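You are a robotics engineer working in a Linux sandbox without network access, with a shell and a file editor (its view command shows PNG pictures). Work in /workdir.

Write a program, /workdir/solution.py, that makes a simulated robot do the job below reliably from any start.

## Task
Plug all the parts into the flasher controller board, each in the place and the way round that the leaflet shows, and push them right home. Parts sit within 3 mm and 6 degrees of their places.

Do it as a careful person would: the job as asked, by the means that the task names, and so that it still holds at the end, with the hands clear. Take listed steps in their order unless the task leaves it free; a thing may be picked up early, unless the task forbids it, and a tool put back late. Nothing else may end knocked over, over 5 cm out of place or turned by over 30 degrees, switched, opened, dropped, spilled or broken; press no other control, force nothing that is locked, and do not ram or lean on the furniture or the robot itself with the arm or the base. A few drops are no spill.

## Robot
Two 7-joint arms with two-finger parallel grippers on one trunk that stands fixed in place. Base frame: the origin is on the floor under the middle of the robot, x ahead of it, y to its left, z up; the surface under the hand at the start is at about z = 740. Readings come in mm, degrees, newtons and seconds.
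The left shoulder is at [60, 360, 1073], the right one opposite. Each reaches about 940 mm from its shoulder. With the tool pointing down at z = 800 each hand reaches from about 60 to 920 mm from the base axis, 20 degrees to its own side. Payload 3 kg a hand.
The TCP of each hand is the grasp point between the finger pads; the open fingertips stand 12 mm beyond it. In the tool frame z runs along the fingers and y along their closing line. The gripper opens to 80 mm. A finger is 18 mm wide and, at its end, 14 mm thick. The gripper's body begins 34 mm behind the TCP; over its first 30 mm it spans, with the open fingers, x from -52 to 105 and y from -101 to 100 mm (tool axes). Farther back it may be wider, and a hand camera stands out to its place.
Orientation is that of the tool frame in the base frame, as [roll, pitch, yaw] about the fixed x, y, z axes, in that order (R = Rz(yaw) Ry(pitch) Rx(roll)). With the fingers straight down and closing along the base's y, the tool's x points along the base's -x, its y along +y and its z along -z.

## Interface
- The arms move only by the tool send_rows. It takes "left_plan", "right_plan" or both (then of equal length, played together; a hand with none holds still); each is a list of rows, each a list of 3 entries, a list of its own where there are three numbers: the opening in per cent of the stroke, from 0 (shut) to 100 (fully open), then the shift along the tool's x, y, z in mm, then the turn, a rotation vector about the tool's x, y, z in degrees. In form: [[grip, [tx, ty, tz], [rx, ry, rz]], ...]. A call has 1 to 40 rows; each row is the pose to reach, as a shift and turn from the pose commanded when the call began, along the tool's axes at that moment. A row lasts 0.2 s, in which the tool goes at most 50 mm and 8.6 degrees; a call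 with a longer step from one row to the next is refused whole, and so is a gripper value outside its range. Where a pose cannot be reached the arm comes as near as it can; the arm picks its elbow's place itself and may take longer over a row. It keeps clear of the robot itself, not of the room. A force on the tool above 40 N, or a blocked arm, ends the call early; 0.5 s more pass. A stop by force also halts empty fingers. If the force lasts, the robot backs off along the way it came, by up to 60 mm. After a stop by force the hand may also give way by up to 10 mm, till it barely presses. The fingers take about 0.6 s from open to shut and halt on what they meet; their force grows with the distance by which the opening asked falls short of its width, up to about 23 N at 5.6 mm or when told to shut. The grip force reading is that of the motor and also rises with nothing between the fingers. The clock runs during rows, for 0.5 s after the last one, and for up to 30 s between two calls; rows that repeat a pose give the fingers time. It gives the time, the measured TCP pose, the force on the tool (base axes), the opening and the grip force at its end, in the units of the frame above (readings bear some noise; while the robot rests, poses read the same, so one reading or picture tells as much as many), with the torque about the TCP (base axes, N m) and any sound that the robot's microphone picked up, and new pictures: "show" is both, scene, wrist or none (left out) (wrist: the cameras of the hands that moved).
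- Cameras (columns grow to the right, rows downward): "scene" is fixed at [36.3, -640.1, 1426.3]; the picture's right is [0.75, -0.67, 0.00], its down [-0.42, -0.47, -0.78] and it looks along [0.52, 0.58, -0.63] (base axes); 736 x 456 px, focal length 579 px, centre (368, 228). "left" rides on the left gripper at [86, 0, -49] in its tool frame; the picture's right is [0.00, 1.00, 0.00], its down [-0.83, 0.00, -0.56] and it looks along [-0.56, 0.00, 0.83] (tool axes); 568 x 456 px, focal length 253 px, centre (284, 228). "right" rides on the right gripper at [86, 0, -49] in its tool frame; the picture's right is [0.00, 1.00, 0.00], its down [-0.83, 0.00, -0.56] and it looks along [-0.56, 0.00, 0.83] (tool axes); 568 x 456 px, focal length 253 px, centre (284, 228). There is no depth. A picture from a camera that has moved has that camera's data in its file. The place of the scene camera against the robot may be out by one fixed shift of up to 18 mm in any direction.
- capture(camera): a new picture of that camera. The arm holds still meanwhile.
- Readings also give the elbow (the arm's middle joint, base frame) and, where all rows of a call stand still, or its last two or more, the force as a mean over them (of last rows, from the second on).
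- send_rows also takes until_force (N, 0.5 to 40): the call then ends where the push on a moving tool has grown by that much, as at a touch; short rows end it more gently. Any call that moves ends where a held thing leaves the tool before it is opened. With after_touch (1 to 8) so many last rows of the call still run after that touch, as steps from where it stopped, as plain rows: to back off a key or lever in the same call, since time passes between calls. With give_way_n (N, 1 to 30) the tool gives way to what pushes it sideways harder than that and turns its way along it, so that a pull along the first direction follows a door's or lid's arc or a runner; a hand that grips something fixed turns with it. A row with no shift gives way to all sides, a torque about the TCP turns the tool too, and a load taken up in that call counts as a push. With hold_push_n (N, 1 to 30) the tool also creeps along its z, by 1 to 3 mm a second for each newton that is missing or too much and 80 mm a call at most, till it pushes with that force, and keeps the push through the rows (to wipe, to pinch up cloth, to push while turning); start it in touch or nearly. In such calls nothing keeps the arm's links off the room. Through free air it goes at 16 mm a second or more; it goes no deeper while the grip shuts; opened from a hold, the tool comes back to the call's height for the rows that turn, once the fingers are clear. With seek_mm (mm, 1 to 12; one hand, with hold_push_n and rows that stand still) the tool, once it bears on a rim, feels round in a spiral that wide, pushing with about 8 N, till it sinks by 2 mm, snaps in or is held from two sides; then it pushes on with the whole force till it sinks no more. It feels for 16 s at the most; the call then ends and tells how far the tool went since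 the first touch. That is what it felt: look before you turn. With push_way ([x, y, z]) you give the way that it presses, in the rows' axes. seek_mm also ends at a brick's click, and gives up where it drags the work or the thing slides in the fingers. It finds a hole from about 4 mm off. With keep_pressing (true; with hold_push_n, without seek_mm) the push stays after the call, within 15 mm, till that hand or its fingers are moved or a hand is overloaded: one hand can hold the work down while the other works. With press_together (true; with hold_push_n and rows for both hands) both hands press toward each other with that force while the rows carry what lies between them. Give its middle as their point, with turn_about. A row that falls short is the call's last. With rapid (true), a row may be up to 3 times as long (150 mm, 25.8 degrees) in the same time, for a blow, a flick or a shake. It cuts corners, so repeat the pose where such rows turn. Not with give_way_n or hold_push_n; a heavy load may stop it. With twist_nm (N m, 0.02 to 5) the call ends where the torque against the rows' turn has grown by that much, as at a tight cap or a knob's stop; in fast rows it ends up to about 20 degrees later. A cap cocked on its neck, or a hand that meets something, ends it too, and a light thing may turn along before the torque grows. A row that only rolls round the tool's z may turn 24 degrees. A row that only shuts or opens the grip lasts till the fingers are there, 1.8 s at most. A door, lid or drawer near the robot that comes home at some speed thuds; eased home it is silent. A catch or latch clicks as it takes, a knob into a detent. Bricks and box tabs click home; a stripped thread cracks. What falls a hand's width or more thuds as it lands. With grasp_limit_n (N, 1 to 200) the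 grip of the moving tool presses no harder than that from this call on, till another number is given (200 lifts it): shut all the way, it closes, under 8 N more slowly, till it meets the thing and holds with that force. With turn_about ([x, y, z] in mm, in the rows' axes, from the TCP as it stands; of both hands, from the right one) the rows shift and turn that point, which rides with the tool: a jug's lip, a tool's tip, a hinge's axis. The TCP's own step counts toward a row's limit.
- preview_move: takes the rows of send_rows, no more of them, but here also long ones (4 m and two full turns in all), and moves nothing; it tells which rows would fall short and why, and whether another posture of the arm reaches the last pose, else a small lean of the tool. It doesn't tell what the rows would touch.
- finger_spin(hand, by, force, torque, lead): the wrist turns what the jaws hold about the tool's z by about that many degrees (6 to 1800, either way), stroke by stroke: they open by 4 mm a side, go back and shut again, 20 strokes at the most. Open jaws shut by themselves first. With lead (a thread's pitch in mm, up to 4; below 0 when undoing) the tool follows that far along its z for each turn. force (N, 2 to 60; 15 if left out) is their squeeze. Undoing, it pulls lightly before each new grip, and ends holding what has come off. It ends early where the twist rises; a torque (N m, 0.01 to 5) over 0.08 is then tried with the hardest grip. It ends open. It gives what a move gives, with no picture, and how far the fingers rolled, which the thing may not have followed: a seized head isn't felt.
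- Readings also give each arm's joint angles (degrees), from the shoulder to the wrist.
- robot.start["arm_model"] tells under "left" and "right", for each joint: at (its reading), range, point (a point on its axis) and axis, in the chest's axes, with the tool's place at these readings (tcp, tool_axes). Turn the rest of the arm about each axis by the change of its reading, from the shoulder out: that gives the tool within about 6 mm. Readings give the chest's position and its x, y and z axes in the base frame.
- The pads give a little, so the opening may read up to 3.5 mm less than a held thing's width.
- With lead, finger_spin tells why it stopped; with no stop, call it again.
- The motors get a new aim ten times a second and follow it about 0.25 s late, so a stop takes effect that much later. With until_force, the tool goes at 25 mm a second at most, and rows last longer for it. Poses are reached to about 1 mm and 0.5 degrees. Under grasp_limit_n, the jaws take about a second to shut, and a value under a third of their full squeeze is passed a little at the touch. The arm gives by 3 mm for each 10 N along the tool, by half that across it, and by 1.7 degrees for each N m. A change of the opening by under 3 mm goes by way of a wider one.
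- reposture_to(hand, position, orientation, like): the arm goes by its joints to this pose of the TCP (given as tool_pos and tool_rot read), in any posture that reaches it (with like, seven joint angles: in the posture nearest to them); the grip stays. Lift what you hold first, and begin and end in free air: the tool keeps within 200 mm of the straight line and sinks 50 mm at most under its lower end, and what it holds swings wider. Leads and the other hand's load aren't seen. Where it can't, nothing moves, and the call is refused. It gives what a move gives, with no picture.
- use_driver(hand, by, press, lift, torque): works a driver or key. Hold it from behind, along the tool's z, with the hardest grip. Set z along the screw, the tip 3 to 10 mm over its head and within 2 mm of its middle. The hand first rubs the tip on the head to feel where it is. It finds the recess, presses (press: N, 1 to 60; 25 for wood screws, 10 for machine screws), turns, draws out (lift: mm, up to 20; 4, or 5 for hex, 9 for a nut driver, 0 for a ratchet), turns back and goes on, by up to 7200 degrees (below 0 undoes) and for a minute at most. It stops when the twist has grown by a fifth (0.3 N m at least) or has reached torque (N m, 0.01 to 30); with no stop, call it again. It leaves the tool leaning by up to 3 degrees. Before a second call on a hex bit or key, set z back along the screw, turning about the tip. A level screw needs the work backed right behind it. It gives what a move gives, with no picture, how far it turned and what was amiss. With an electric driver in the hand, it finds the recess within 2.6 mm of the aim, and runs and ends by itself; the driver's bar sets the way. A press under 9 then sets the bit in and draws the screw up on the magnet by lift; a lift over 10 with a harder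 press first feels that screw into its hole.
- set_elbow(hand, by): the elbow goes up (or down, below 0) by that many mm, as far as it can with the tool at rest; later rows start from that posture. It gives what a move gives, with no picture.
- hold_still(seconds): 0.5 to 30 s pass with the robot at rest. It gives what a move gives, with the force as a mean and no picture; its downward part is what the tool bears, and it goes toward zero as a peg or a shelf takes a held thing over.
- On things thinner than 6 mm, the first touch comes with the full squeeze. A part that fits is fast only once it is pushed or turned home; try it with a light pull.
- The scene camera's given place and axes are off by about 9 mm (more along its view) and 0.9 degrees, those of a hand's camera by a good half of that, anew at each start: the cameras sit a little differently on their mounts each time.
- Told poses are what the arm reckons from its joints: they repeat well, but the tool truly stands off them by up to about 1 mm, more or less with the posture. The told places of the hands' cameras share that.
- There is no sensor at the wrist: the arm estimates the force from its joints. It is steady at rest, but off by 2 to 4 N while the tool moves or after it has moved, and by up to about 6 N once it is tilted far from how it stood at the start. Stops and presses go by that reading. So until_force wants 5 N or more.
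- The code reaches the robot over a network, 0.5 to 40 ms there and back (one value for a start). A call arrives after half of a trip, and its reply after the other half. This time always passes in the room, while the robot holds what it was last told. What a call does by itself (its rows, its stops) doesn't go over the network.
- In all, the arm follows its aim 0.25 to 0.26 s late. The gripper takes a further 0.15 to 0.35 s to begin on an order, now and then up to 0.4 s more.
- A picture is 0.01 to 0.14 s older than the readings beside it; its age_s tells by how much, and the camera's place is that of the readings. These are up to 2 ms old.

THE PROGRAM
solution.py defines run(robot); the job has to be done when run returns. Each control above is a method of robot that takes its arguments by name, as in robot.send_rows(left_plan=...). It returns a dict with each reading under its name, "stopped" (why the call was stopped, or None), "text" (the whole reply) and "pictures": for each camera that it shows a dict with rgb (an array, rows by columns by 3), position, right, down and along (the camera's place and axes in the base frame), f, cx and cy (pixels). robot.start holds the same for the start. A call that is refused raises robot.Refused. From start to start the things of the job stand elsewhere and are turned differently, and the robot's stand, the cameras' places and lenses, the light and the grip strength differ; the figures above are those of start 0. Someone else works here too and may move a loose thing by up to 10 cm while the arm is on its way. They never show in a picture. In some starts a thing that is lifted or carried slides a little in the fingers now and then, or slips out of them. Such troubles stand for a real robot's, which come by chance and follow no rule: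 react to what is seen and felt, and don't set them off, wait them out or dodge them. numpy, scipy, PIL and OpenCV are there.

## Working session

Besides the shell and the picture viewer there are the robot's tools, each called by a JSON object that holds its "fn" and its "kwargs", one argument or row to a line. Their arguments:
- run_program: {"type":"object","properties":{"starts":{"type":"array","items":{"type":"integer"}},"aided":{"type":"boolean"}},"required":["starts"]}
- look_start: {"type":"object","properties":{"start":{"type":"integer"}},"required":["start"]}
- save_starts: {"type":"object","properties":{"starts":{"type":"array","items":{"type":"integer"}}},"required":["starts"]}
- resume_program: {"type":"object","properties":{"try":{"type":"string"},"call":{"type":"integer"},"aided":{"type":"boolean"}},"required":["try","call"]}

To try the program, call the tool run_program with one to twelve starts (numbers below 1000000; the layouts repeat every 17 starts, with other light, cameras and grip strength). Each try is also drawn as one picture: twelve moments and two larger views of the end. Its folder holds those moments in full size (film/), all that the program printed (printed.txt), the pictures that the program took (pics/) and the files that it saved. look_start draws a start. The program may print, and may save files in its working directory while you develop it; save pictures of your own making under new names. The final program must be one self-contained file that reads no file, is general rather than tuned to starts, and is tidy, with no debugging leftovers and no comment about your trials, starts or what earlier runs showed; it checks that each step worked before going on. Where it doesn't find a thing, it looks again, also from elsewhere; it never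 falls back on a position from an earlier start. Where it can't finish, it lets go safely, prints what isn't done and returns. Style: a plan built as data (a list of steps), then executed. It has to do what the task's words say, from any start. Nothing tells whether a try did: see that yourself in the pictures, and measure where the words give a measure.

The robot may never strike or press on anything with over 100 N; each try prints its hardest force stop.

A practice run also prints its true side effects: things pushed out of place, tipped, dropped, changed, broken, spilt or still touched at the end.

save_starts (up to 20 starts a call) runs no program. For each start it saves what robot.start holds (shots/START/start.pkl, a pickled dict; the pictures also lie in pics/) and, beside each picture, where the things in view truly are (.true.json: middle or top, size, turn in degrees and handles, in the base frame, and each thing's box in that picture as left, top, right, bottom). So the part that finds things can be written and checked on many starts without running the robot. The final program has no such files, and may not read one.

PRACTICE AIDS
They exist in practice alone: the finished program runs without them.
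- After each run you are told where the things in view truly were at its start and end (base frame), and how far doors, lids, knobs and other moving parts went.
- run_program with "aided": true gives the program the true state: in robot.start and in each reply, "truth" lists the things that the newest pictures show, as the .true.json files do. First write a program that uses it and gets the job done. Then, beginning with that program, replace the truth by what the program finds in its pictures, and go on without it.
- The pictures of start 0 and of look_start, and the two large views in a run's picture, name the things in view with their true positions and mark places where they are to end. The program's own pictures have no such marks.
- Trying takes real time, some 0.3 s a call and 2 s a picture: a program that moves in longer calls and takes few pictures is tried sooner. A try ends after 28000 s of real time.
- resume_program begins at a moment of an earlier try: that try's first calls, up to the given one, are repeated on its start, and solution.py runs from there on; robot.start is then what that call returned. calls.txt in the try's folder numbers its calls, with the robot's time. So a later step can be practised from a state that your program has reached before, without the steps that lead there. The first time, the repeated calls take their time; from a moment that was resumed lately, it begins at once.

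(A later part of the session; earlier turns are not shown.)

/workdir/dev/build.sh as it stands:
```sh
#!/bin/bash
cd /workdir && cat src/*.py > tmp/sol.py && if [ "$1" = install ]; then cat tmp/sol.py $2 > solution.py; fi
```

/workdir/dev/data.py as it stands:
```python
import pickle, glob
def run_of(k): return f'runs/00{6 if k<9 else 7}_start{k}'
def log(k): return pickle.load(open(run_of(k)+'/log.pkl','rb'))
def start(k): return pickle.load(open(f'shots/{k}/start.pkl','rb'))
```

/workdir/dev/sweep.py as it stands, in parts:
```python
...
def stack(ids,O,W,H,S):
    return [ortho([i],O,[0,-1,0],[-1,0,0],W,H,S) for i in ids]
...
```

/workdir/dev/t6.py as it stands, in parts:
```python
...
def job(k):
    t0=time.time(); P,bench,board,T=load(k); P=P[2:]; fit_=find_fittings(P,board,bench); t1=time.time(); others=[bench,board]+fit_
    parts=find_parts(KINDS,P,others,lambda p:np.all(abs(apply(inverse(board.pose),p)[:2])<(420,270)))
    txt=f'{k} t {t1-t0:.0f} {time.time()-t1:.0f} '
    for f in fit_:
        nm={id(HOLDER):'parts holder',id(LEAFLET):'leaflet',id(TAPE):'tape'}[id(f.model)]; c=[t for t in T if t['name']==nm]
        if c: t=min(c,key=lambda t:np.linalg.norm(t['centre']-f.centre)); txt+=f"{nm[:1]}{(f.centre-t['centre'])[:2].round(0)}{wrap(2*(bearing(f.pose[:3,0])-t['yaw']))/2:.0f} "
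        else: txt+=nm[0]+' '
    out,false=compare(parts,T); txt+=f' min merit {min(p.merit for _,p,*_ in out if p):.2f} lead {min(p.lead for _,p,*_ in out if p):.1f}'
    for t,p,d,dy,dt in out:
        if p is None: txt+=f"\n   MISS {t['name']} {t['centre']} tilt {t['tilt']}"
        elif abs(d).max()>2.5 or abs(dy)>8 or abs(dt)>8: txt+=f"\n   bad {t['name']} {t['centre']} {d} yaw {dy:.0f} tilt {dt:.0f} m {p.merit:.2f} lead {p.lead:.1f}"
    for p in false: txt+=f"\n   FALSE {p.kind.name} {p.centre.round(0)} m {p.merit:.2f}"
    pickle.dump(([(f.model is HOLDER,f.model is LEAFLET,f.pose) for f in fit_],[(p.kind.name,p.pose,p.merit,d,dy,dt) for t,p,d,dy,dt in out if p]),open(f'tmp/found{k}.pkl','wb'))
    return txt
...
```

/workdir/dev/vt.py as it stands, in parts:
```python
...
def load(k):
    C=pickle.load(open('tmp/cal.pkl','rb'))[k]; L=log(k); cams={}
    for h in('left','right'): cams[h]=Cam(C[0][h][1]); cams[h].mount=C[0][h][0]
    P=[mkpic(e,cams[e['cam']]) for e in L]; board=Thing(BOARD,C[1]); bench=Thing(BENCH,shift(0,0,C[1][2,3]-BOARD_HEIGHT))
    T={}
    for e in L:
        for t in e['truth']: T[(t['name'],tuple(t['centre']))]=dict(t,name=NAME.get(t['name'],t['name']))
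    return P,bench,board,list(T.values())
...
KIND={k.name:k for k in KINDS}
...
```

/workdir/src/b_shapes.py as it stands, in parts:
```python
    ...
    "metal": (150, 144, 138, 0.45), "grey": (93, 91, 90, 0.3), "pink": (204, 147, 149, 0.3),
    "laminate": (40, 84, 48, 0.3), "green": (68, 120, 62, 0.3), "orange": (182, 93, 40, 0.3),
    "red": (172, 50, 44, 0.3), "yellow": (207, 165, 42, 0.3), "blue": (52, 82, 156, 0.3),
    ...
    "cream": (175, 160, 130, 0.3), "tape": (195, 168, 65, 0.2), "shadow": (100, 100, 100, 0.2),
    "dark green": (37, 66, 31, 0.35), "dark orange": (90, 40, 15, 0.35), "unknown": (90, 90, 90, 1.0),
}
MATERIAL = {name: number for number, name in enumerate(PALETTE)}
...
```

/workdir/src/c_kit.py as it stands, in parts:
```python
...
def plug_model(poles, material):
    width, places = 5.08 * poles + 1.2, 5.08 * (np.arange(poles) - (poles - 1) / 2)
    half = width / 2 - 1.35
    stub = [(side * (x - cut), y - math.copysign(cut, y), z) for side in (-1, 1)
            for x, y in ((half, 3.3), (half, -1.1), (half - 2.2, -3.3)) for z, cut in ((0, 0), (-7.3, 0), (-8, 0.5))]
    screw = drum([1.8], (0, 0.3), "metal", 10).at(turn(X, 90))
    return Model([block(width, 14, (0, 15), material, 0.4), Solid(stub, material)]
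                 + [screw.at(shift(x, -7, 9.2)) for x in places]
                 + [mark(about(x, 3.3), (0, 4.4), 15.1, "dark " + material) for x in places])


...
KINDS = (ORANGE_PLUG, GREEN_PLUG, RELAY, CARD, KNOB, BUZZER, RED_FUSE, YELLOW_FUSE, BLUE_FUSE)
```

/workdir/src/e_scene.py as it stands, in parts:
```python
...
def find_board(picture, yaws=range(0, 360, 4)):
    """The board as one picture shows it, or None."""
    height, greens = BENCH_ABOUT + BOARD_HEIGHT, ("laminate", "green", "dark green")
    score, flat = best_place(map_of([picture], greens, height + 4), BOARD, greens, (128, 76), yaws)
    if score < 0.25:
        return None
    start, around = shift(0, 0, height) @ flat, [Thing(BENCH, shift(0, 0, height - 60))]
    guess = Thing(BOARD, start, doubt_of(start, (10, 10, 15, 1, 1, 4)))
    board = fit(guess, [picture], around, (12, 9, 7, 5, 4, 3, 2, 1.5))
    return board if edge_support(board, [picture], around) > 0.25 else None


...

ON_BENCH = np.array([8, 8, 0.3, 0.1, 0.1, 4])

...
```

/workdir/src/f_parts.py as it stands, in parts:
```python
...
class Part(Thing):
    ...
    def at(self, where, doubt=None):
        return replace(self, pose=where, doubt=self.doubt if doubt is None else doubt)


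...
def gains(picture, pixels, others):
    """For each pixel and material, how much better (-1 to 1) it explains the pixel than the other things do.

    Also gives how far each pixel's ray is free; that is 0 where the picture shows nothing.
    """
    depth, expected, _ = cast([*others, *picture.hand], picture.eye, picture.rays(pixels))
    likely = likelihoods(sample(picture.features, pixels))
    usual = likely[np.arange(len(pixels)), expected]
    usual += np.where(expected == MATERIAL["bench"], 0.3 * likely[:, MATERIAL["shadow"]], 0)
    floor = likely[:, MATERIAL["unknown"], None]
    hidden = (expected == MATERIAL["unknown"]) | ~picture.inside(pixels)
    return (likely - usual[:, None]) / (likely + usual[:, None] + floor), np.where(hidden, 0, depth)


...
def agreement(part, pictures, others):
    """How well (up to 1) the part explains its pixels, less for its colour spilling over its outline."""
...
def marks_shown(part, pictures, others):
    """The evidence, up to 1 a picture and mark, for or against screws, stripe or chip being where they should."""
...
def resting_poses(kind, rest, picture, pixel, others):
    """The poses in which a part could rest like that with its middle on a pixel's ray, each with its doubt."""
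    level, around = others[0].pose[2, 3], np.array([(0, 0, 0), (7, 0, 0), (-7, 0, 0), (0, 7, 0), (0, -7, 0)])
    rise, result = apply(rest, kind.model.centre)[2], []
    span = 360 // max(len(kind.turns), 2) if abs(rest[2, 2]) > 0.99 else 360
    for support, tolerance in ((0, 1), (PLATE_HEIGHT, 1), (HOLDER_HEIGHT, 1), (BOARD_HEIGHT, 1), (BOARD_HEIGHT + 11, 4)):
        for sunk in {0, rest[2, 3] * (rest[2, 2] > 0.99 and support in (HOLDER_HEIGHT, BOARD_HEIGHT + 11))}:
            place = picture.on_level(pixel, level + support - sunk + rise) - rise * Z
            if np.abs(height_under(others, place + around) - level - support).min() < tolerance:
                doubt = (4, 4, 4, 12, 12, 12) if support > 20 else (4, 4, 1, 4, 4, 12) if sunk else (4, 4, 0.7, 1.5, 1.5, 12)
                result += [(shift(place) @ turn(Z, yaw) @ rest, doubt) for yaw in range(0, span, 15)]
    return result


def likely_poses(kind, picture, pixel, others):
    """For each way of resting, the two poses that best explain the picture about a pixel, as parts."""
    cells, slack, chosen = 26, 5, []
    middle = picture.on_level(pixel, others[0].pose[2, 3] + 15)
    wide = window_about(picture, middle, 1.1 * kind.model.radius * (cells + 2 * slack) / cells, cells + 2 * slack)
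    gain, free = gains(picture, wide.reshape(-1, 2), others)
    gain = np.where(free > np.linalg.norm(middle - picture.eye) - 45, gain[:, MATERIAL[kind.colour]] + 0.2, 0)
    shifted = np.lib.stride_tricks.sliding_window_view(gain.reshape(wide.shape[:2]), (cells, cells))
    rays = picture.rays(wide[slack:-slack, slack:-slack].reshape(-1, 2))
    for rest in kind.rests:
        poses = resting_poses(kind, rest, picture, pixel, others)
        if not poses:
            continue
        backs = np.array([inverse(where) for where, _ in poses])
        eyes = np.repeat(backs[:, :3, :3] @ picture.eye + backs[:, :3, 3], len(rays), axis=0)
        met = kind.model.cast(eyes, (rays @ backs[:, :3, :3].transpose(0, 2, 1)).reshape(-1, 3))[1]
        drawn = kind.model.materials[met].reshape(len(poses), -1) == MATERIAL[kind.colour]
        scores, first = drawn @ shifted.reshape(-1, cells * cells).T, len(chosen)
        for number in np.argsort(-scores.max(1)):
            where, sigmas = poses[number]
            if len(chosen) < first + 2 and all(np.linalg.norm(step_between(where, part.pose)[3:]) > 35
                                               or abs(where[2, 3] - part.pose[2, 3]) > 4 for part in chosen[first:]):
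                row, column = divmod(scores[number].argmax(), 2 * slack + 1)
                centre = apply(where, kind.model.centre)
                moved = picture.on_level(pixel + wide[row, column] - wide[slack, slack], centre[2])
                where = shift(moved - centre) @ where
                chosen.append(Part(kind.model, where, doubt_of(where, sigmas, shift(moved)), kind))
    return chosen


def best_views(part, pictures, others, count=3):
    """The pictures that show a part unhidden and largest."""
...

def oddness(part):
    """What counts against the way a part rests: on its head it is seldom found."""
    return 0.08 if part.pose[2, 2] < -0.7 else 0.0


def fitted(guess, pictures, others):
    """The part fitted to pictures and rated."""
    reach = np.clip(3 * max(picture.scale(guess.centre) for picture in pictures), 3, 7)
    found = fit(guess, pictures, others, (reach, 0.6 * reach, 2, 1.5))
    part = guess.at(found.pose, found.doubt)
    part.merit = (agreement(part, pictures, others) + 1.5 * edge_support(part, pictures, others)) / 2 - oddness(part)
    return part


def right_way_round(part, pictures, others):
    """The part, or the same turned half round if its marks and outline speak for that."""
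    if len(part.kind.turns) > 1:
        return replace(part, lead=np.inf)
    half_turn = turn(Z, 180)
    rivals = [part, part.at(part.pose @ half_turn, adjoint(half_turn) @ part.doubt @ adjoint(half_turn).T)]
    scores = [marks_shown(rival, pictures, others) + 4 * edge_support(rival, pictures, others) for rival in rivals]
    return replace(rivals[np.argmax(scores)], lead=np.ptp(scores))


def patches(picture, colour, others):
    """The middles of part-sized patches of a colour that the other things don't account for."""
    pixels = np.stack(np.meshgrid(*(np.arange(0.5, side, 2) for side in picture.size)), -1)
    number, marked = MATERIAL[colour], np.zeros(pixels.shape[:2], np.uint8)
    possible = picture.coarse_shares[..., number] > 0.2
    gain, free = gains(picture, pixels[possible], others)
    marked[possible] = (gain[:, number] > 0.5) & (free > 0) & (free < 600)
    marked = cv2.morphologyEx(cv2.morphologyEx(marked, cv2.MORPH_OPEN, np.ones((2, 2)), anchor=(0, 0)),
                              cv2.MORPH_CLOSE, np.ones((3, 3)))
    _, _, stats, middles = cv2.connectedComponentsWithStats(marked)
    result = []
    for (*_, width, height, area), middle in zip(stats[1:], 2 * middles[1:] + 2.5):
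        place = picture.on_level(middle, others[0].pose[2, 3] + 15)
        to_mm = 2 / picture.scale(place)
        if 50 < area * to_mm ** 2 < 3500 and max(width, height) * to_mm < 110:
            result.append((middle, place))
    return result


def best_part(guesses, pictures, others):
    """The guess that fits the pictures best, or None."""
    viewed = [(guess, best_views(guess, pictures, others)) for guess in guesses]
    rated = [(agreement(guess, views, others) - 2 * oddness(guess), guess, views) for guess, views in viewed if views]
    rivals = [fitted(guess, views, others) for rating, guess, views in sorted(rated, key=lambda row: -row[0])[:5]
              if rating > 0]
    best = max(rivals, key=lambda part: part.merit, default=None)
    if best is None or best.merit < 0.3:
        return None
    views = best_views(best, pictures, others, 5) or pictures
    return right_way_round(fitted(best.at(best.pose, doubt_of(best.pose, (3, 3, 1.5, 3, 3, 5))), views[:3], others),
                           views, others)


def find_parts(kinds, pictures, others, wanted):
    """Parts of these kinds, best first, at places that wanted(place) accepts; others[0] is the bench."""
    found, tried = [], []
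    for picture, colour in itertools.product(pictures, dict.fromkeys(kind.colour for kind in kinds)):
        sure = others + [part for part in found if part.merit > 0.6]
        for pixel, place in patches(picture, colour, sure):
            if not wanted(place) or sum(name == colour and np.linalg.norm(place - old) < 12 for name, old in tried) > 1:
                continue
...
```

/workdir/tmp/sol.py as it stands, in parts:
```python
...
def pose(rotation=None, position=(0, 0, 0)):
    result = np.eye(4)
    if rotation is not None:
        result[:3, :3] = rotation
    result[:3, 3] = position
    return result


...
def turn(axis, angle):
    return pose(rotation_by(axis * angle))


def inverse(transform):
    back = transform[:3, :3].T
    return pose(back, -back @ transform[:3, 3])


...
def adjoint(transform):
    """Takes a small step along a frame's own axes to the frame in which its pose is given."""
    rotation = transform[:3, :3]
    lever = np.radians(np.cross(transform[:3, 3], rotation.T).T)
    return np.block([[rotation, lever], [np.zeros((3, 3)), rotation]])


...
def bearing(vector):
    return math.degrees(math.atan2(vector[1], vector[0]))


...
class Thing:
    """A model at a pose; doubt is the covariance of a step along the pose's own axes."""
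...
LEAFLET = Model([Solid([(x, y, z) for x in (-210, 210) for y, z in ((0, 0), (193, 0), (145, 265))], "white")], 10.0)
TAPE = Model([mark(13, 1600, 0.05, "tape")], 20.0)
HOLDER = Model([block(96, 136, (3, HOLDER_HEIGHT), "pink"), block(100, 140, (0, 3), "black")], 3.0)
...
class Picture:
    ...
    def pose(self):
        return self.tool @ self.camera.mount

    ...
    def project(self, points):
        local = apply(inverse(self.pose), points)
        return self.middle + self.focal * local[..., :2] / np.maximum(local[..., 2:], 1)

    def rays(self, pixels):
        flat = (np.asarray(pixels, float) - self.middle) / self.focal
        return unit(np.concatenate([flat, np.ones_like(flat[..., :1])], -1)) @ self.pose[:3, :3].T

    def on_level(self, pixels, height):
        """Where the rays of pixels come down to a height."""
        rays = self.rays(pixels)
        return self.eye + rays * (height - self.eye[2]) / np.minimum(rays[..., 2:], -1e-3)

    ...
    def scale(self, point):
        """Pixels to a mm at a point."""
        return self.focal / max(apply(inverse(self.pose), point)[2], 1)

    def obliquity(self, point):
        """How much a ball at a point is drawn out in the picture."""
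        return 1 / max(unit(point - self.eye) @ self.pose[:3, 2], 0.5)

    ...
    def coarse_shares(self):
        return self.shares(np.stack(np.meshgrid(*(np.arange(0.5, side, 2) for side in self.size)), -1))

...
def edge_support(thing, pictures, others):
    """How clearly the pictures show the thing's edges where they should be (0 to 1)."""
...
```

View /workdir/tmp/a.png

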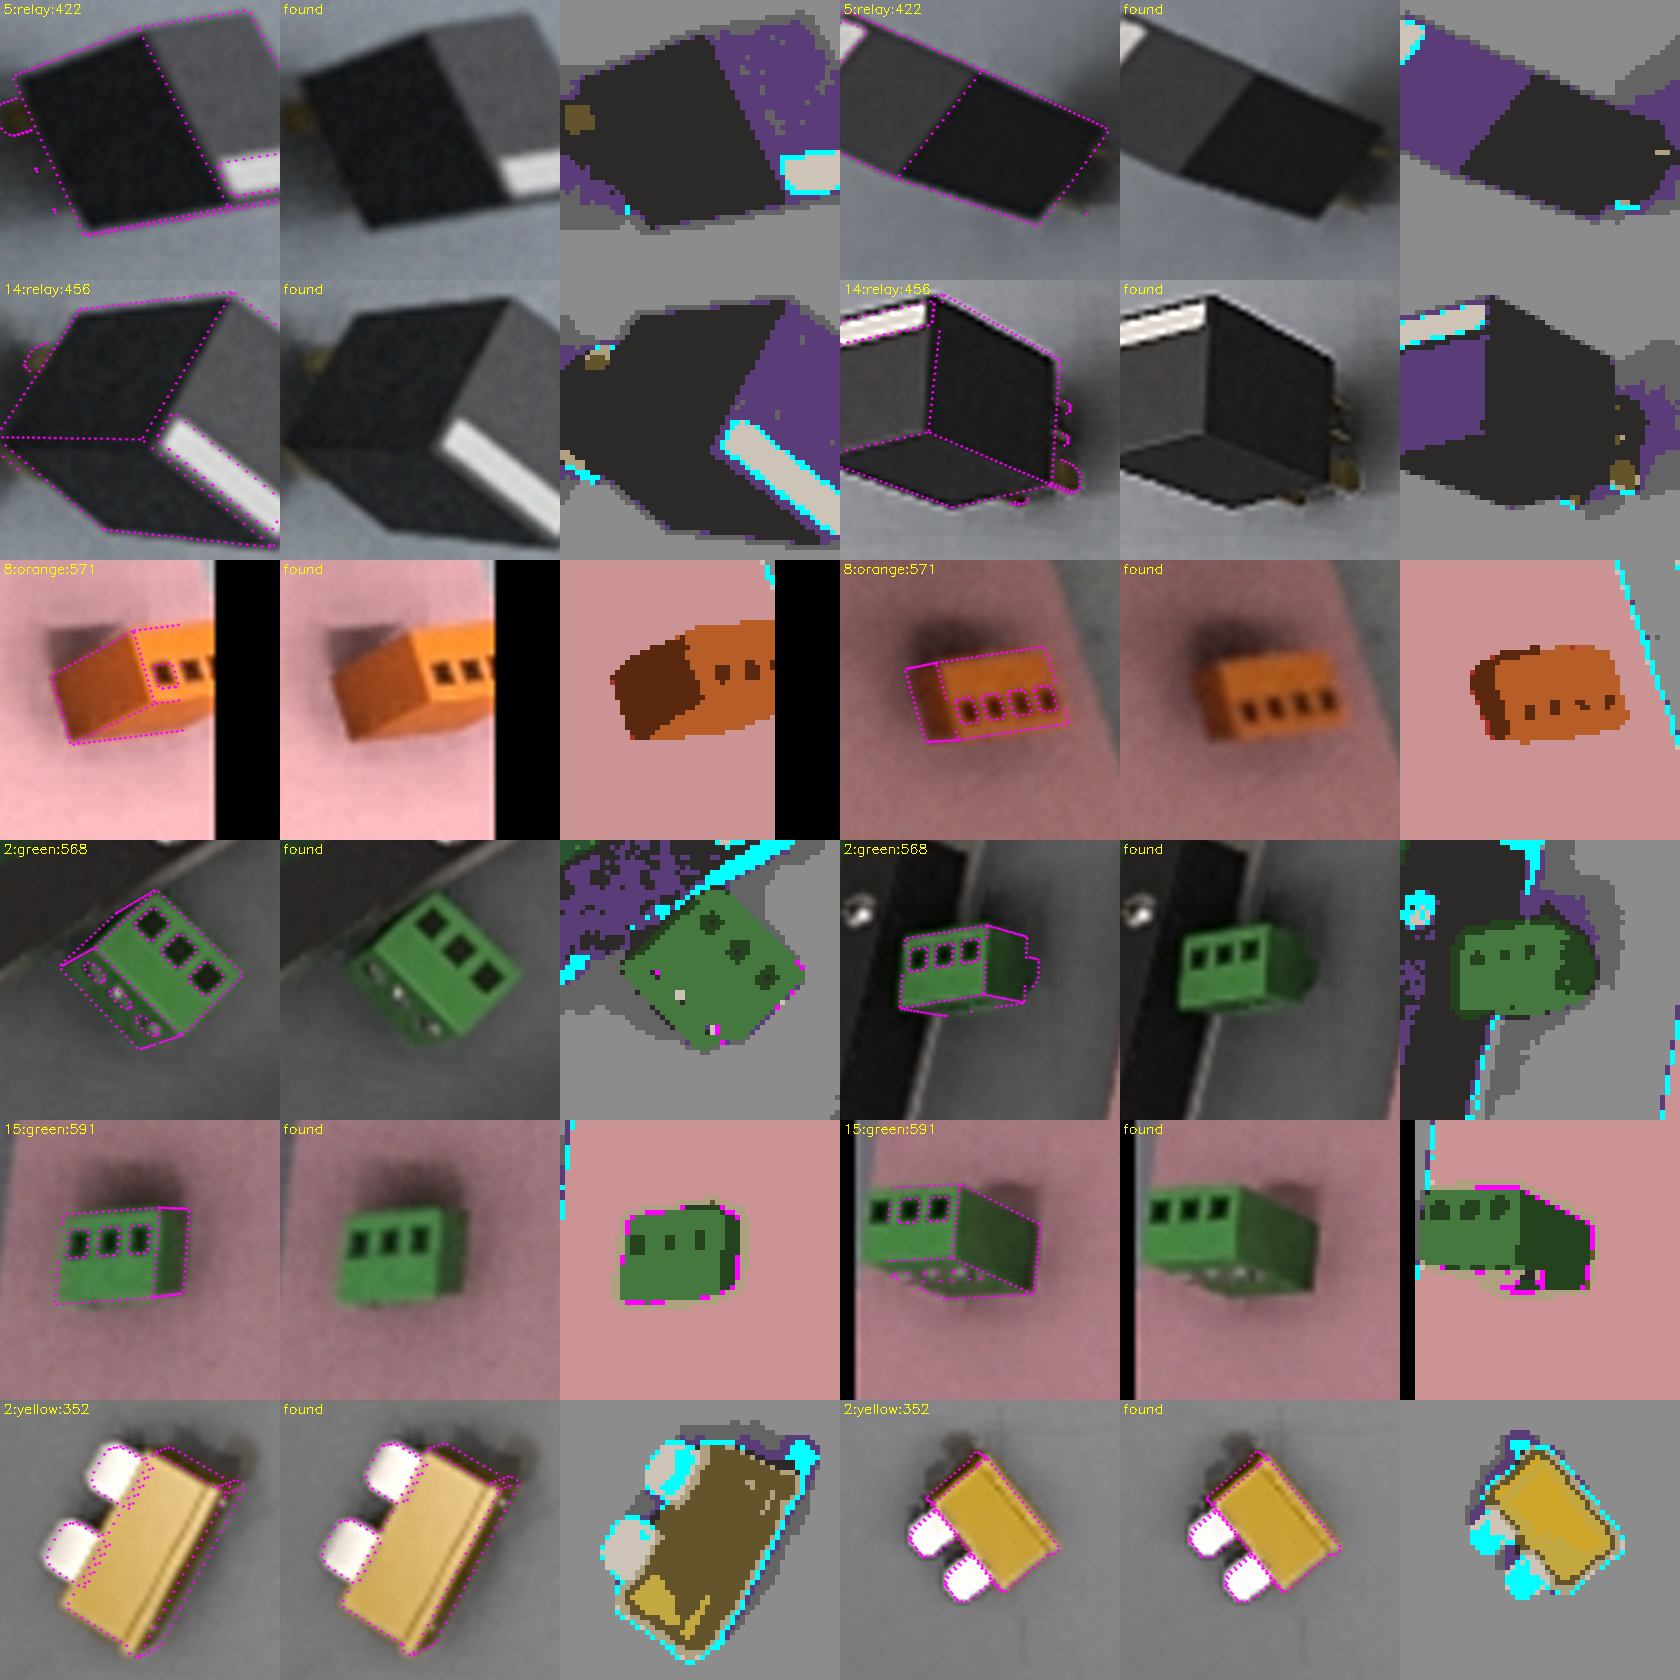

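```bash
cd /workdir; python3 - <<'E'
s=open('src/b_shapes.py').read()
s=s.replace('''    "dark green": (37, 66, 31, 0.35), "dark orange": (90, 40, 15, 0.35), "unknown"''','''    "unknown"''')
s=s.replace('"green": (68, 120, 62, 0.3), "orange": (182, 93, 40, 0.3)','"green": (62, 112, 56, 0.35), "orange": (170, 85, 36, 0.35)')
open('src/b_shapes.py','w').write(s)
s=open('src/c_kit.py').read()
s=s.replace('"dark " + material','"black"')
open('src/c_kit.py','w').write(s)
s=open('src/e_scene.py').read()
s=s.replace('("laminate", "green", "dark green")','("laminate", "green")')
open('src/e_scene.py','w').write(s)
s=open('src/f_parts.py').read()
s=s.replace('''    usual = likely[np.arange(len(pixels)), expected]
''','''    likely[:, MATERIAL["black"]] += 0.5 * likely[:, MATERIAL["grey"]]
    usual = likely[np.arange(len(pixels)), expected]
''')
s=s.replace("cells, slack, chosen = 26, 5, []","cells, slack, chosen = 26, 8, []")
a=s.index('def patches'); 
s=s[:a]+'''def patches(picture, colour, others):
    """Part-sized patches of a colour that the other things don't account for: worth, pixel and place."""
    pixels = np.stack(np.meshgrid(*(np.arange(0.5, side, 2) for side in picture.size)), -1)
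    number, marked = MATERIAL[colour], np.zeros(pixels.shape[:2], np.uint8)
    possible = picture.coarse_shares[..., number] > 0.15
    gain, free = gains(picture, pixels[possible], others)
    marked[possible] = (gain[:, number] > 0.5) & (free > 0) & (free < 600)
    marked = cv2.morphologyEx(cv2.morphologyEx(marked, cv2.MORPH_OPEN, np.ones((2, 2)), anchor=(0, 0)),
                              cv2.MORPH_CLOSE, np.ones((3, 3)))
    _, _, stats, middles = cv2.connectedComponentsWithStats(marked)
    result = []
    for (*_, width, height, area), middle in zip(stats[1:], 2 * middles[1:] + 2.5):
        place = picture.on_level(middle, others[0].pose[2, 3] + 15)
        to_mm = 2 / picture.scale(place)
        if 50 < area * to_mm ** 2 < 3500 and max(width, height) * to_mm < 110:
            result.append((area / picture.obliquity(place) ** 5, middle, place))
    return result


def best_part(guesses, pictures, others):
    """The guess that fits the pictures best, or None."""
    viewed = [(guess, best_views(guess, pictures, others)) for guess in guesses]
    rated = [(agreement(guess, views, others) - 2 * oddness(guess), guess, views) for guess, views in viewed if views]
    rivals = [(fitted(guess, views, others), guess, views)
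              for rating, guess, views in sorted(rated, key=lambda row: -row[0])[:5] if rating > 0]
    if not rivals:
        return None
    best, guess, views = max(rivals, key=lambda rival: rival[0].merit)
    if best.merit < 0.3:
        return None
    views = best_views(best, pictures, others, 5) or views
    return right_way_round(fitted(best.at(best.pose, guess.doubt), views[:3], others), views, others)


def find_parts(kinds, pictures, others, wanted):
    """Parts of these kinds, best first, at places that wanted(place) accepts; others[0] is the bench."""
    found = []
    for colour in dict.fromkeys(kind.colour for kind in kinds):
        known, tried = others + [part for part in found if part.merit > 0.55], []
        leads = [(picture, *patch) for picture in pictures for patch in patches(picture, colour, known)]
        for picture, _, pixel, place in sorted(leads, key=lambda lead: -lead[1]):
            sure = [part for part in found if part.merit > 0.55]
            explained = any(np.linalg.norm(np.cross(part.centre - picture.eye, picture.rays(pixel)))
                            < 0.8 * part.model.radius for part in sure if part.kind.colour == colour)
            if explained or not wanted(place) or sum(np.linalg.norm(place - old) < 15 for old in tried) > 1:
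                continue
            tried.append(place)
            best = best_part([guess for kind in KINDS if kind.colour == colour
                              for guess in likely_poses(kind, picture, pixel, others + sure)], pictures, others + sure)
            if best and best.merit > 0.35:
                same = [part for part in found if np.linalg.norm(part.centre - best.centre) < 15]
                if all(part.merit < best.merit for part in same):
                    found = [part for part in found if part not in same] + [best]
    return sorted((part for part in found if part.kind in kinds), key=lambda part: -part.merit)
'''
open('src/f_parts.py','w').write(s)
s=open('dev/t6.py').read()
a=s.index("    for f in fit_:"); b=s.index("    out,false")
s=s[:a]+s[b:]
open('dev/t6.py','w').write(s)
E
cd dev; time python3 t6.py | cut -c1-150
```

```text
0 t 2 51  min merit 0.51 lead 3.2
   FALSE relay [297. -74. 759.] m 0.38
1 t 2 41  min merit 0.41 lead 0.1
   bad relay [782.0, -22.0, 758.0] [-0.27  0.02 -0.14] yaw 69 tilt 1 m 0.59 lead 0.1
2 t 2 45  min merit 0.54 lead 2.2
   bad yellow fuse [352.0, 8.0, 742.0] [-0.24  0.82  3.02] yaw 0 tilt -1 m 0.76 lead inf
   FALSE relay [ 594. -279.  749.] m 0.37
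3 t 2 48  min merit 0.54 lead 0.5
   FALSE relay [ 778. -473.  749.] m 0.39
4 t 2 36  min merit 0.57 lead 0.4
   bad green plug [593.0, 362.0, 760.0] [-1.06  0.46  9.19] yaw 180 tilt 178 m 0.64 lead 0.4
   FALSE blue fuse [ 450. -315.  749.] m 0.63
   FALSE relay [ 678. -273.  749.] m 0.45
5 t 2 52  min merit 0.49 lead 1.5
   bad red fuse [405.0, 89.0, 742.0] [ 0.5  -0.09  2.62] yaw 0 tilt -0 m 0.68 lead inf
   MISS relay [422.0, 31.0, 758.0] tilt 0
   FALSE knob [422.  32. 751.] m 0.40
   FALSE relay [341.  -8. 751.] m 0.39
6 t 2 44  min merit 0.46 lead 2.3
   FALSE relay [ 627. -273.  750.] m 0.42
   FALSE green plug [742. -45. 786.] m 0.36
7 t 2 49  min merit 0.45 lead 0.8
   FALSE blue fuse [ 601. -496.  749.] m 0.37
   FALSE relay [ 796. -472.  747.] m 0.35
8 t 2 35  min merit 0.52 lead 5.2
   MISS orange plug [571.0, -160.0, 760.0] tilt 0
   MISS timer card [612.0, -154.0, 769.0] tilt 3
   FALSE relay [ 582. -269.  760.] m 0.35
9 t 2 34  min merit 0.55 lead 3.2
   MISS relay [452.0, -13.0, 758.0] tilt 0
   MISS timer card [675.0, -165.0, 769.0] tilt 3
   FALSE knob [454. -15. 750.] m 0.48
   FALSE relay [ 727. -317.  754.] m 0.44
   FALSE relay [ 693. -317.  754.] m 0.38
10 t 2 36  min merit 0.51 lead 4.1
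11 t 2 43  min merit 0.53 lead 1.1
   FALSE relay [ 772. -379.  750.] m 0.36
   FALSE relay [441.  96. 752.] m 0.36
12 t 2 37  min merit 0.65 lead 4.3
   MISS orange plug [583.0, -165.0, 760.0] tilt 0
   MISS timer card [625.0, -165.0, 769.0] tilt 3
   FALSE blue fuse [ 449. -353.  750.] m 0.54
   FALSE timer card [ 632. -173.  759.] m 0.41
13 t 2 40  min merit 0.38 lead 1.9
   bad timer card [451.0, -164.0, 769.0] [ 3.29 -0.72  0.14] yaw -180 tilt -1 m 0.38 lead 1.9
   FALSE buzzer [242. 168. 751.] m 0.37
14 t 2 43  min merit 0.49 lead 1.4
   bad buzzer [760.0, -121.0, 752.0] [ 2.51 -1.37 -1.36] yaw 0 tilt 1 m 0.76 lead inf
   FALSE blue fuse [ 499. -448.  749.] m 0.57
   FALSE blue fuse [ 451. -449.  749.] m 0.50
   FALSE relay [387.  26. 748.] m 0.37
   FALSE relay [ 687. -430.  748.] m 0.36
15 t 2 42  min merit 0.64 lead 4.0
   MISS green plug [591.0, 254.0, 760.0] tilt 0
   MISS timer card [639.0, -216.0, 769.0] tilt 3
   FALSE relay [ 677. -372.  749.] m 0.36
16 t 2 43  min merit 0.54 lead 4.4
   FALSE knob [868.  42. 788.] m 0.43
real	6m22.601s
user	12m32.832s
sys	0m2.731s
```

```bash
cd /workdir/dev; cat > t10.py <<'E'
from vt import *
k,name,x=sys.argv[1].split(':'); k=int(k); P,bench,board,T=load(k); P=P[2:]
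F,parts=pickle.load(open(f'tmp/found{k}.pkl','rb')); others=[bench,board]+[Thing(HOLDER if h else LEAFLET if l else TAPE,w) for h,l,w in F]
t=min([t for t in T if t['name'].startswith(name)],key=lambda t:abs(t['centre'][0]-float(x))); kind=KIND[t['name']]
print([o.pose[:3,3] for o in others])
leads=[(p,*pa) for p in P for pa in patches(p,kind.colour,others) if np.linalg.norm(pa[2][:2]-t['centre'][:2])<40]
for p,w,px,pl in sorted(leads,key=lambda l:-l[1])[:3]:
    print(P.index(p),w,px,p.project(np.array(t['centre'])),pl)
    for g in likely_poses(kind,p,px,others)[:3]:
        V=best_views(g,P,others); f=fitted(g,V,others); print('  ',g.centre-t['centre'],round(bearing(g.pose[:3,0])-t['yaw']),g.pose[2,:3],'%.2f'%agreement(g,V,others),f.centre-t['centre'],'%.2f'%f.merit)
E
python3 t10.py 8:orange:571; python3 t10.py 9:relay:452;python3 t10.py 9:timer:675
```

```text
[array([  0.  ,   0.  , 740.21]), array([533.16, 120.56, 766.81]), array([533.12, 332.61, 741.42]), array([ 568.05, -136.14,  741.49]), array([700.79, 183.69, 742.1 ]), array([ 633.  , -213.67,  740.43])]
7 79.49140127806234 [315.31 148.5 ] [312.88 146.9 ] [ 572.95 -156.96  755.21]
6 64.78461237533826 [311.29 345.88] [309.75 341.9 ] [ 577.63 -157.79  755.21]
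8 57.4710097331133 [156.66 147.71] [159.24 146.6 ] [ 572.47 -165.02  755.21]
[array([  0.  ,   0.  , 740.25]), array([633.54,  70.72, 766.85]), array([ 633.05, -140.85,  741.87]), array([683.92, 320.01, 741.78]), array([865.31, 120.44, 741.19]), array([ 717. , -262.9,  740.6])]
10 63.22310696440265 [170.63  72.44] [166.84  66.3 ] [455.35 -11.45 755.25]
   [2.56 3.22 0.83] 81 [0. 0. 1.] 0.46 [3.12 4.6  1.6 ] 0.34
   [0.29 0.9  0.83] 186 [0. 0. 1.] 0.53 [0.1  0.68 1.5 ] 0.44
   [-11.51  -8.47 -10.  ] 6 [ 0. -1.  0.] 0.20 [-12.22  -8.34  -9.92] 0.18
4 59.27882026758775 [173.14  75.43] [169.72  67.94] [456.64 -11.63 755.25]
   [3.78 2.92 0.83] 81 [0. 0. 1.] 0.49 [3.13 4.61 1.61] 0.34
   [3.8  0.48 0.83] 156 [0. 0. 1.] 0.46 [2.72 1.54 0.87] 0.32
   [ -9.82  -8.25 -10.  ] 6 [ 0. -1.  0.] 0.26 [-11.2   -7.58  -9.7 ] 0.21
9 53.45306930206199 [311.46 139.73] [310.9  133.71] [457.18 -12.09 755.25]
   [6.42 0.53 0.83] 81 [0. 0. 1.] 0.39 [6.16 0.59 1.28] 0.27
   [2.22 0.5  0.83] 126 [0. 0. 1.] 0.42 [ 2.86 -0.55  1.06] 0.31
   [ -6.08   1.62 -10.  ] -9 [ 0. -1.  0.] 0.30 [-7.93 -0.21 -9.91] 0.22
[array([  0.  ,   0.  , 740.25]), array([633.54,  70.72, 766.85]), array([ 633.05, -140.85,  741.87]), array([683.92, 320.01, 741.78]), array([865.31, 120.44, 741.19]), array([ 717. , -262.9,  740.6])]
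6 35.45982029880544 [326.22 365.72] [320.96 357.2 ] [ 690.88 -157.65  755.25]
   [ 25.8    9.39 -26.35] 30 [ 0. -1.  0.] -0.49 [ 23.35  11.21 -26.32] -0.17
   [ 22.84   6.43 -26.35] -15 [ 0. -1.  0.] -0.47 [ 22.44   6.41 -26.33] -0.17
   [ 25.51   9.31 -25.84] 30 [0.   0.99 0.12] -0.74 [ 23.8    8.72 -25.81] -0.31
7 25.24650855266571 [324.5 147.5] [323.28 145.01] [ 678.17 -161.68  755.25]
4 6.95958295984342 [ 16.14 331.01] [ 16.78 322.97] [ 691.63 -182.38  755.25]
   [ 15.91 -49.24 -26.35] -60 [ 0. -1.  0.] -0.92 [ 16.78 -49.37 -26.25] -0.44
   [ 28.62 -59.26 -26.35] 135 [ 0. -1.  0.] -0.71 [ 27.74 -57.88 -26.37] -0.35
   [ 24.05 -54.01 -25.84] 15 [0.   0.99 0.12] -0.83 [ 24.45 -54.62 -25.85] -0.37
```

```bash
cd /workdir; python3 - <<'E'
s=open('src/e_scene.py').read()
s=s.replace("ON_BENCH = np.array([8, 8, 0.3, 0.1, 0.1, 4])","ON_BENCH = np.array([8, 8, 0.01, 0.01, 0.01, 4])")
open('src/e_scene.py','w').write(s)
s=open('src/f_parts.py').read()
s=s.replace("(4, 4, 1, 4, 4, 12) if sunk else (4, 4, 0.7, 1.5, 1.5, 12)","(4, 4, 0.3, 4, 4, 12) if sunk else (4, 4, 0.1, 0.5, 0.5, 12)")
a=s.index('def oddness'); b=s.index('def patches')
s=s[:a]+'''def oddness(part):
    """What counts against a way of resting that is seldom found: on its head, or on a narrow side."""
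    return 0.08 if part.pose[2, 2] < -0.7 else 0.04 if abs(part.pose[2, 0]) > 0.7 > part.pose[2, 2] else 0.0


def rated(part, pictures, others):
    """The part with its merit; turned half round if its marks and outline speak for that."""
    half_turn = turn(Z, 180)
    rivals = [part]
    if len(part.kind.turns) == 1:
        rivals.append(part.at(part.pose @ half_turn, adjoint(half_turn) @ part.doubt @ adjoint(half_turn).T))
    marks = np.array([marks_shown(rival, pictures, others) for rival in rivals])
    outline = np.array([edge_support(rival, pictures, others) for rival in rivals])
    best = np.argmax(marks + 4 * outline)
    merit = 0.5 * agreement(rivals[best], pictures, others) + 0.75 * outline[best] - oddness(part)
    return replace(rivals[best], merit=merit + 0.12 * np.clip(marks[best] / len(pictures), -1, 1),
                   lead=np.ptp(marks + 4 * outline) if len(rivals) > 1 else np.inf)


def fitted(guess, pictures, others):
    """The part fitted to pictures and rated."""
    reach = np.clip(3 * max(picture.scale(guess.centre) for picture in pictures), 3, 7)
    found = fit(guess, pictures, others, (reach, 0.6 * reach, 2, 1.5))
    return rated(guess.at(found.pose, found.doubt), pictures, others)


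'''+s[b:]
a=s.index('def best_part'); b=s.index('def find_parts')
s=s[:a]+'''def best_part(guesses, pictures, others):
    """The guess that fits the pictures best, or None."""
    viewed = [(guess, best_views(guess, pictures, others)) for guess in guesses]
    ranked = sorted(((agreement(guess, views, others) - 2 * oddness(guess), guess, views)
                     for guess, views in viewed if views), key=lambda row: -row[0])
    rivals = [(fitted(guess, views, others), guess, views) for rating, guess, views in ranked[:5]
              if rating > max(ranked[0][0] - 0.35, 0.05)]
    best, guess, views = max(rivals, key=lambda rival: rival[0].merit, default=(None,) * 3)
    if best is None or best.merit < 0.3:
        return None
    doubt = adjoint(inverse(best.pose) @ guess.pose)
    return fitted(best.at(best.pose, doubt @ guess.doubt @ doubt.T), best_views(best, pictures, others, 4) or views, others)


'''+s[b:]
open('src/f_parts.py','w').write(s)
E
cd dev; time python3 t6.py | cut -c1-150
```

```text
0 t 2 52  min merit 0.66 lead 3.2
1 t 2 42  min merit 0.60 lead 4.2
2 t 2 47  min merit 0.69 lead 2.2
   FALSE relay [ 595. -269.  748.] m 0.35
3 t 2 49  min merit 0.70 lead 0.5
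   FALSE relay [ 778. -473.  748.] m 0.36
4 t 3 43  min merit 0.67 lead 0.5
   FALSE relay [ 678. -273.  748.] m 0.42
5 t 3 60  min merit 0.64 lead 2.2
   MISS relay [422.0, 31.0, 758.0] tilt 0
   FALSE knob [425.  30. 750.] m 0.36
6 t 3 47  min merit 0.68 lead 2.3
   FALSE relay [ 627. -274.  748.] m 0.40
   FALSE green plug [742. -45. 786.] m 0.36
7 t 2 61  min merit 0.61 lead 0.7
8 t 2 53  min merit 0.71 lead 4.7
   MISS timer card [612.0, -154.0, 769.0] tilt 3
9 t 2 43  min merit 0.58 lead 1.5
10 t 2 42  min merit 0.59 lead 4.0
11 t 3 50  min merit 0.70 lead 1.2
12 t 3 53  min merit 0.63 lead 4.2
13 t 3 45  min merit 0.53 lead 2.7
14 t 3 46  min merit 0.65 lead 3.2
   FALSE blue fuse [ 451. -449.  750.] m 0.45
   FALSE knob [ 683. -422.  750.] m 0.40
15 t 2 54  min merit 0.66 lead 4.0
16 t 2 49  min merit 0.66 lead 4.3
real	7m24.591s
user	13m58.800s
sys	0m3.083s
```

```bash
cd /workdir
python3 - <<'E'
import pickle,numpy as np
np.set_printoptions(suppress=True,precision=2,linewidth=150)
st=pickle.load(open('shots/0/start.pkl','rb'))
for h in('left','right'):
    m=st['arm_model'][h]
    for k,v in m.items(): print(h,k,np.array(v).tolist())
L=pickle.load(open('runs/005_start0/log.pkl','rb'))
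print(L[3]['state']['text'])
for i,e in enumerate(L): print(i,e['cam'],e['tag'],end='; ')
E
```

```text
left at [9.42, 3.56, 7.59, 118.37, -0.57, 58.11, 17.28]
left range [[-164.0, 164.0], [-99.0, 99.0], [-164.0, 164.0], [6.0, 174.0], [-164.0, 164.0], [-33.0, 179.0], [-209.0, 119.0]]
left point [[60.0, 360.0, 0.0], [60.0, 360.0, 0.0], [79.4, 356.8, 315.4], [158.1, 332.7, 310.3], [511.2, 223.6, 177.4], [511.2, 223.6, 177.4], [595.2, 197.4, 70.4]]
left axis [[0.0, 0.0, -1.0], [0.1637, 0.9865, 0.0], [-0.0613, 0.0102, -0.9981], [0.2924, 0.9563, -0.0082], [-0.8106, 0.2524, 0.5284], [0.2974, 0.9548, 0.0002], [0.0001, -0.0002, 1.0]]
left slides [False, False, False, False, False, False, False]
left tcp [595.2, 197.4, -29.6]
left tool_axes [[-1.0, 0.0003, 0.0001], [0.0003, 1.0, 0.0002], [-0.0001, 0.0002, -1.0]]
right at [4.57, -2.28, 0.36, 121.07, -0.03, 61.22, 4.96]
right range [[-164.0, 164.0], [-99.0, 99.0], [-164.0, 164.0], [6.0, 174.0], [-164.0, 164.0], [-33.0, 179.0], [-209.0, 119.0]]
right point [[60.0, -360.0, 0.0], [60.0, -360.0, 0.0], [47.5, -361.0, 315.8], [129.6, -353.9, 319.0], [504.5, -321.6, 206.4], [504.5, -321.6, 206.4], [592.1, -314.1, 99.4]]
right axis [[0.0, 0.0, 1.0], [-0.0797, 0.9968, 0.0], [-0.0397, -0.0032, 0.9992], [-0.086, 0.9963, -0.0003], [0.8731, 0.0752, -0.4816], [-0.0862, 0.9963, -0.0007], [-0.0001, -0.0007, -1.0]]
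right slides [False, False, False, False, False, False, False]
right tcp [592.1, -314.1, -0.6]
right tool_axes [[-1.0, 0.0003, 0.0001], [0.0003, 1.0, -0.0007], [-0.0001, -0.0007, -1.0]]
time_s: 14.5
left_tool_pos: [500.0, 121.0, 959.0]
left_tool_rot: [-179.9, 29.8, 90.2]
left_wrist_force: [0.8, -0.6, -1.4]
left_wrist_torque: [0.02, 0.12, -0.02]
left_width: 80.0
left_grasp_force: 0.0
left_joint angles: [26.7, -1.0, -3.0, 140.9, 48.2, 37.6, -104.6]
left_elbow: [131.3, 329.0, 1390.0]
right_tool_pos: [499.5, -11.1, 959.8]
right_tool_rot: [-180.0, 0.0, -90.1]
right_wrist_force: [0.0, -1.6, 1.3]
right_wrist_torque: [0.22, 0.04, 0.1]
right_width: 20.0
right_grasp_force: 0.0
right_joint angles: [14.8, 11.1, 24.2, 123.0, -6.2, 47.0, -47.1]
right_elbow: [182.0, -292.9, 1369.1]
right joints allow a turn about the tool's z of: [170.0, -190.0]
chest position: [-0.1, 0.1, 1072.9]
chest axes: [[1.0, 0.0001, 0.0001], [-0.0001, 1.0, 0.0], [-0.0001, 0.0, 1.0]]
0 left hand; 1 left hand; 2 left hand; 3 left hand; 4 left hand; 5 right orange; 6 right orange; 7 right orange; 8 right orange; 9 left orange; 10 left orange; 11 left orange; 12 right over; 13 right in; 14 right orange done; 15 right green; 16 right green; 17 right green; 18 right green; 19 left green; 20 left green; 21 left green; 22 right over; 23 right in; 24 right green done; 25 right timer; 26 right timer; 27 right timer; 28 right timer; 29 left timer; 30 left timer; 31 left timer; 32 right over; 33 right in; 34 right timer done; 35 right relay; 36 right relay; 37 right relay; 38 right relay; 39 left relay; 40 left relay; 41 left relay; 42 right over; 43 right in; 44 right relay done; 45 right buzzer; 46 right buzzer; 47 right buzzer; 48 right buzzer; 49 left buzzer; 50 left buzzer; 51 left buzzer; 52 right over; 53 right in;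 54 right buzzer done; 55 right knob; 56 right knob; 57 right knob; 58 right knob; 59 left knob; 60 left knob; 61 left knob; 62 right over; 63 right in; 64 right knob done; 
```

```bash
cd /workdir; cat dev/show.py | head -30; python3 dev/show.py runs/005_start0 tmp/a.png 3 1 47 48 49 50 51 52
```

```text
import sys, pickle, cv2, numpy as np
# show.py run out cols scale idx[:x0,y0,x1,y1]...   (pictures turned upright)
L=pickle.load(open(f'runs/{sys.argv[1]}/log.pkl','rb'))
out,cols,sc=sys.argv[2],int(sys.argv[3]),float(sys.argv[4])
ims=[]
for a in sys.argv[5:]:
    crop=None
    if ':' in a: a,c=a.split(':'); crop=list(map(int,c.split(',')))
    e=L[int(a)]; im=e['pic']['rgb'][...,::-1]
    if crop: im=im[crop[1]:crop[3],crop[0]:crop[2]]
    if e['cam']!='scene': im=im[::-1,::-1]
    im=cv2.resize(im,None,fx=sc,fy=sc,interpolation=cv2.INTER_CUBIC if sc>1 else cv2.INTER_AREA)
    cv2.putText(im,f"{a} {e['tag']}",(4,14),0,0.5,(0,255,255),1); ims.append(im)
H=max(i.shape[0] for i in ims);W=max(i.shape[1] for i in ims)
ims=[cv2.copyMakeBorder(i,0,H-i.shape[0],0,W-i.shape[1],0) for i in ims]
while len(ims)%cols: ims.append(ims[0]*0)
cv2.imwrite(out,np.vstack([np.hstack(ims[i:i+cols]) for i in range(0,len(ims),cols)]))Traceback (most recent call last):
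  File "/workdir/dev/show.py", line 3, in <module>
    L=pickle.load(open(f'runs/{sys.argv[1]}/log.pkl','rb'))
                  ~~~~^^^^^^^^^^^^^^^^^^^^^^^^^^^^^^^^^^^^
FileNotFoundError: [Errno 2] No such file or directory: 'runs/runs/005_start0/log.pkl'
```

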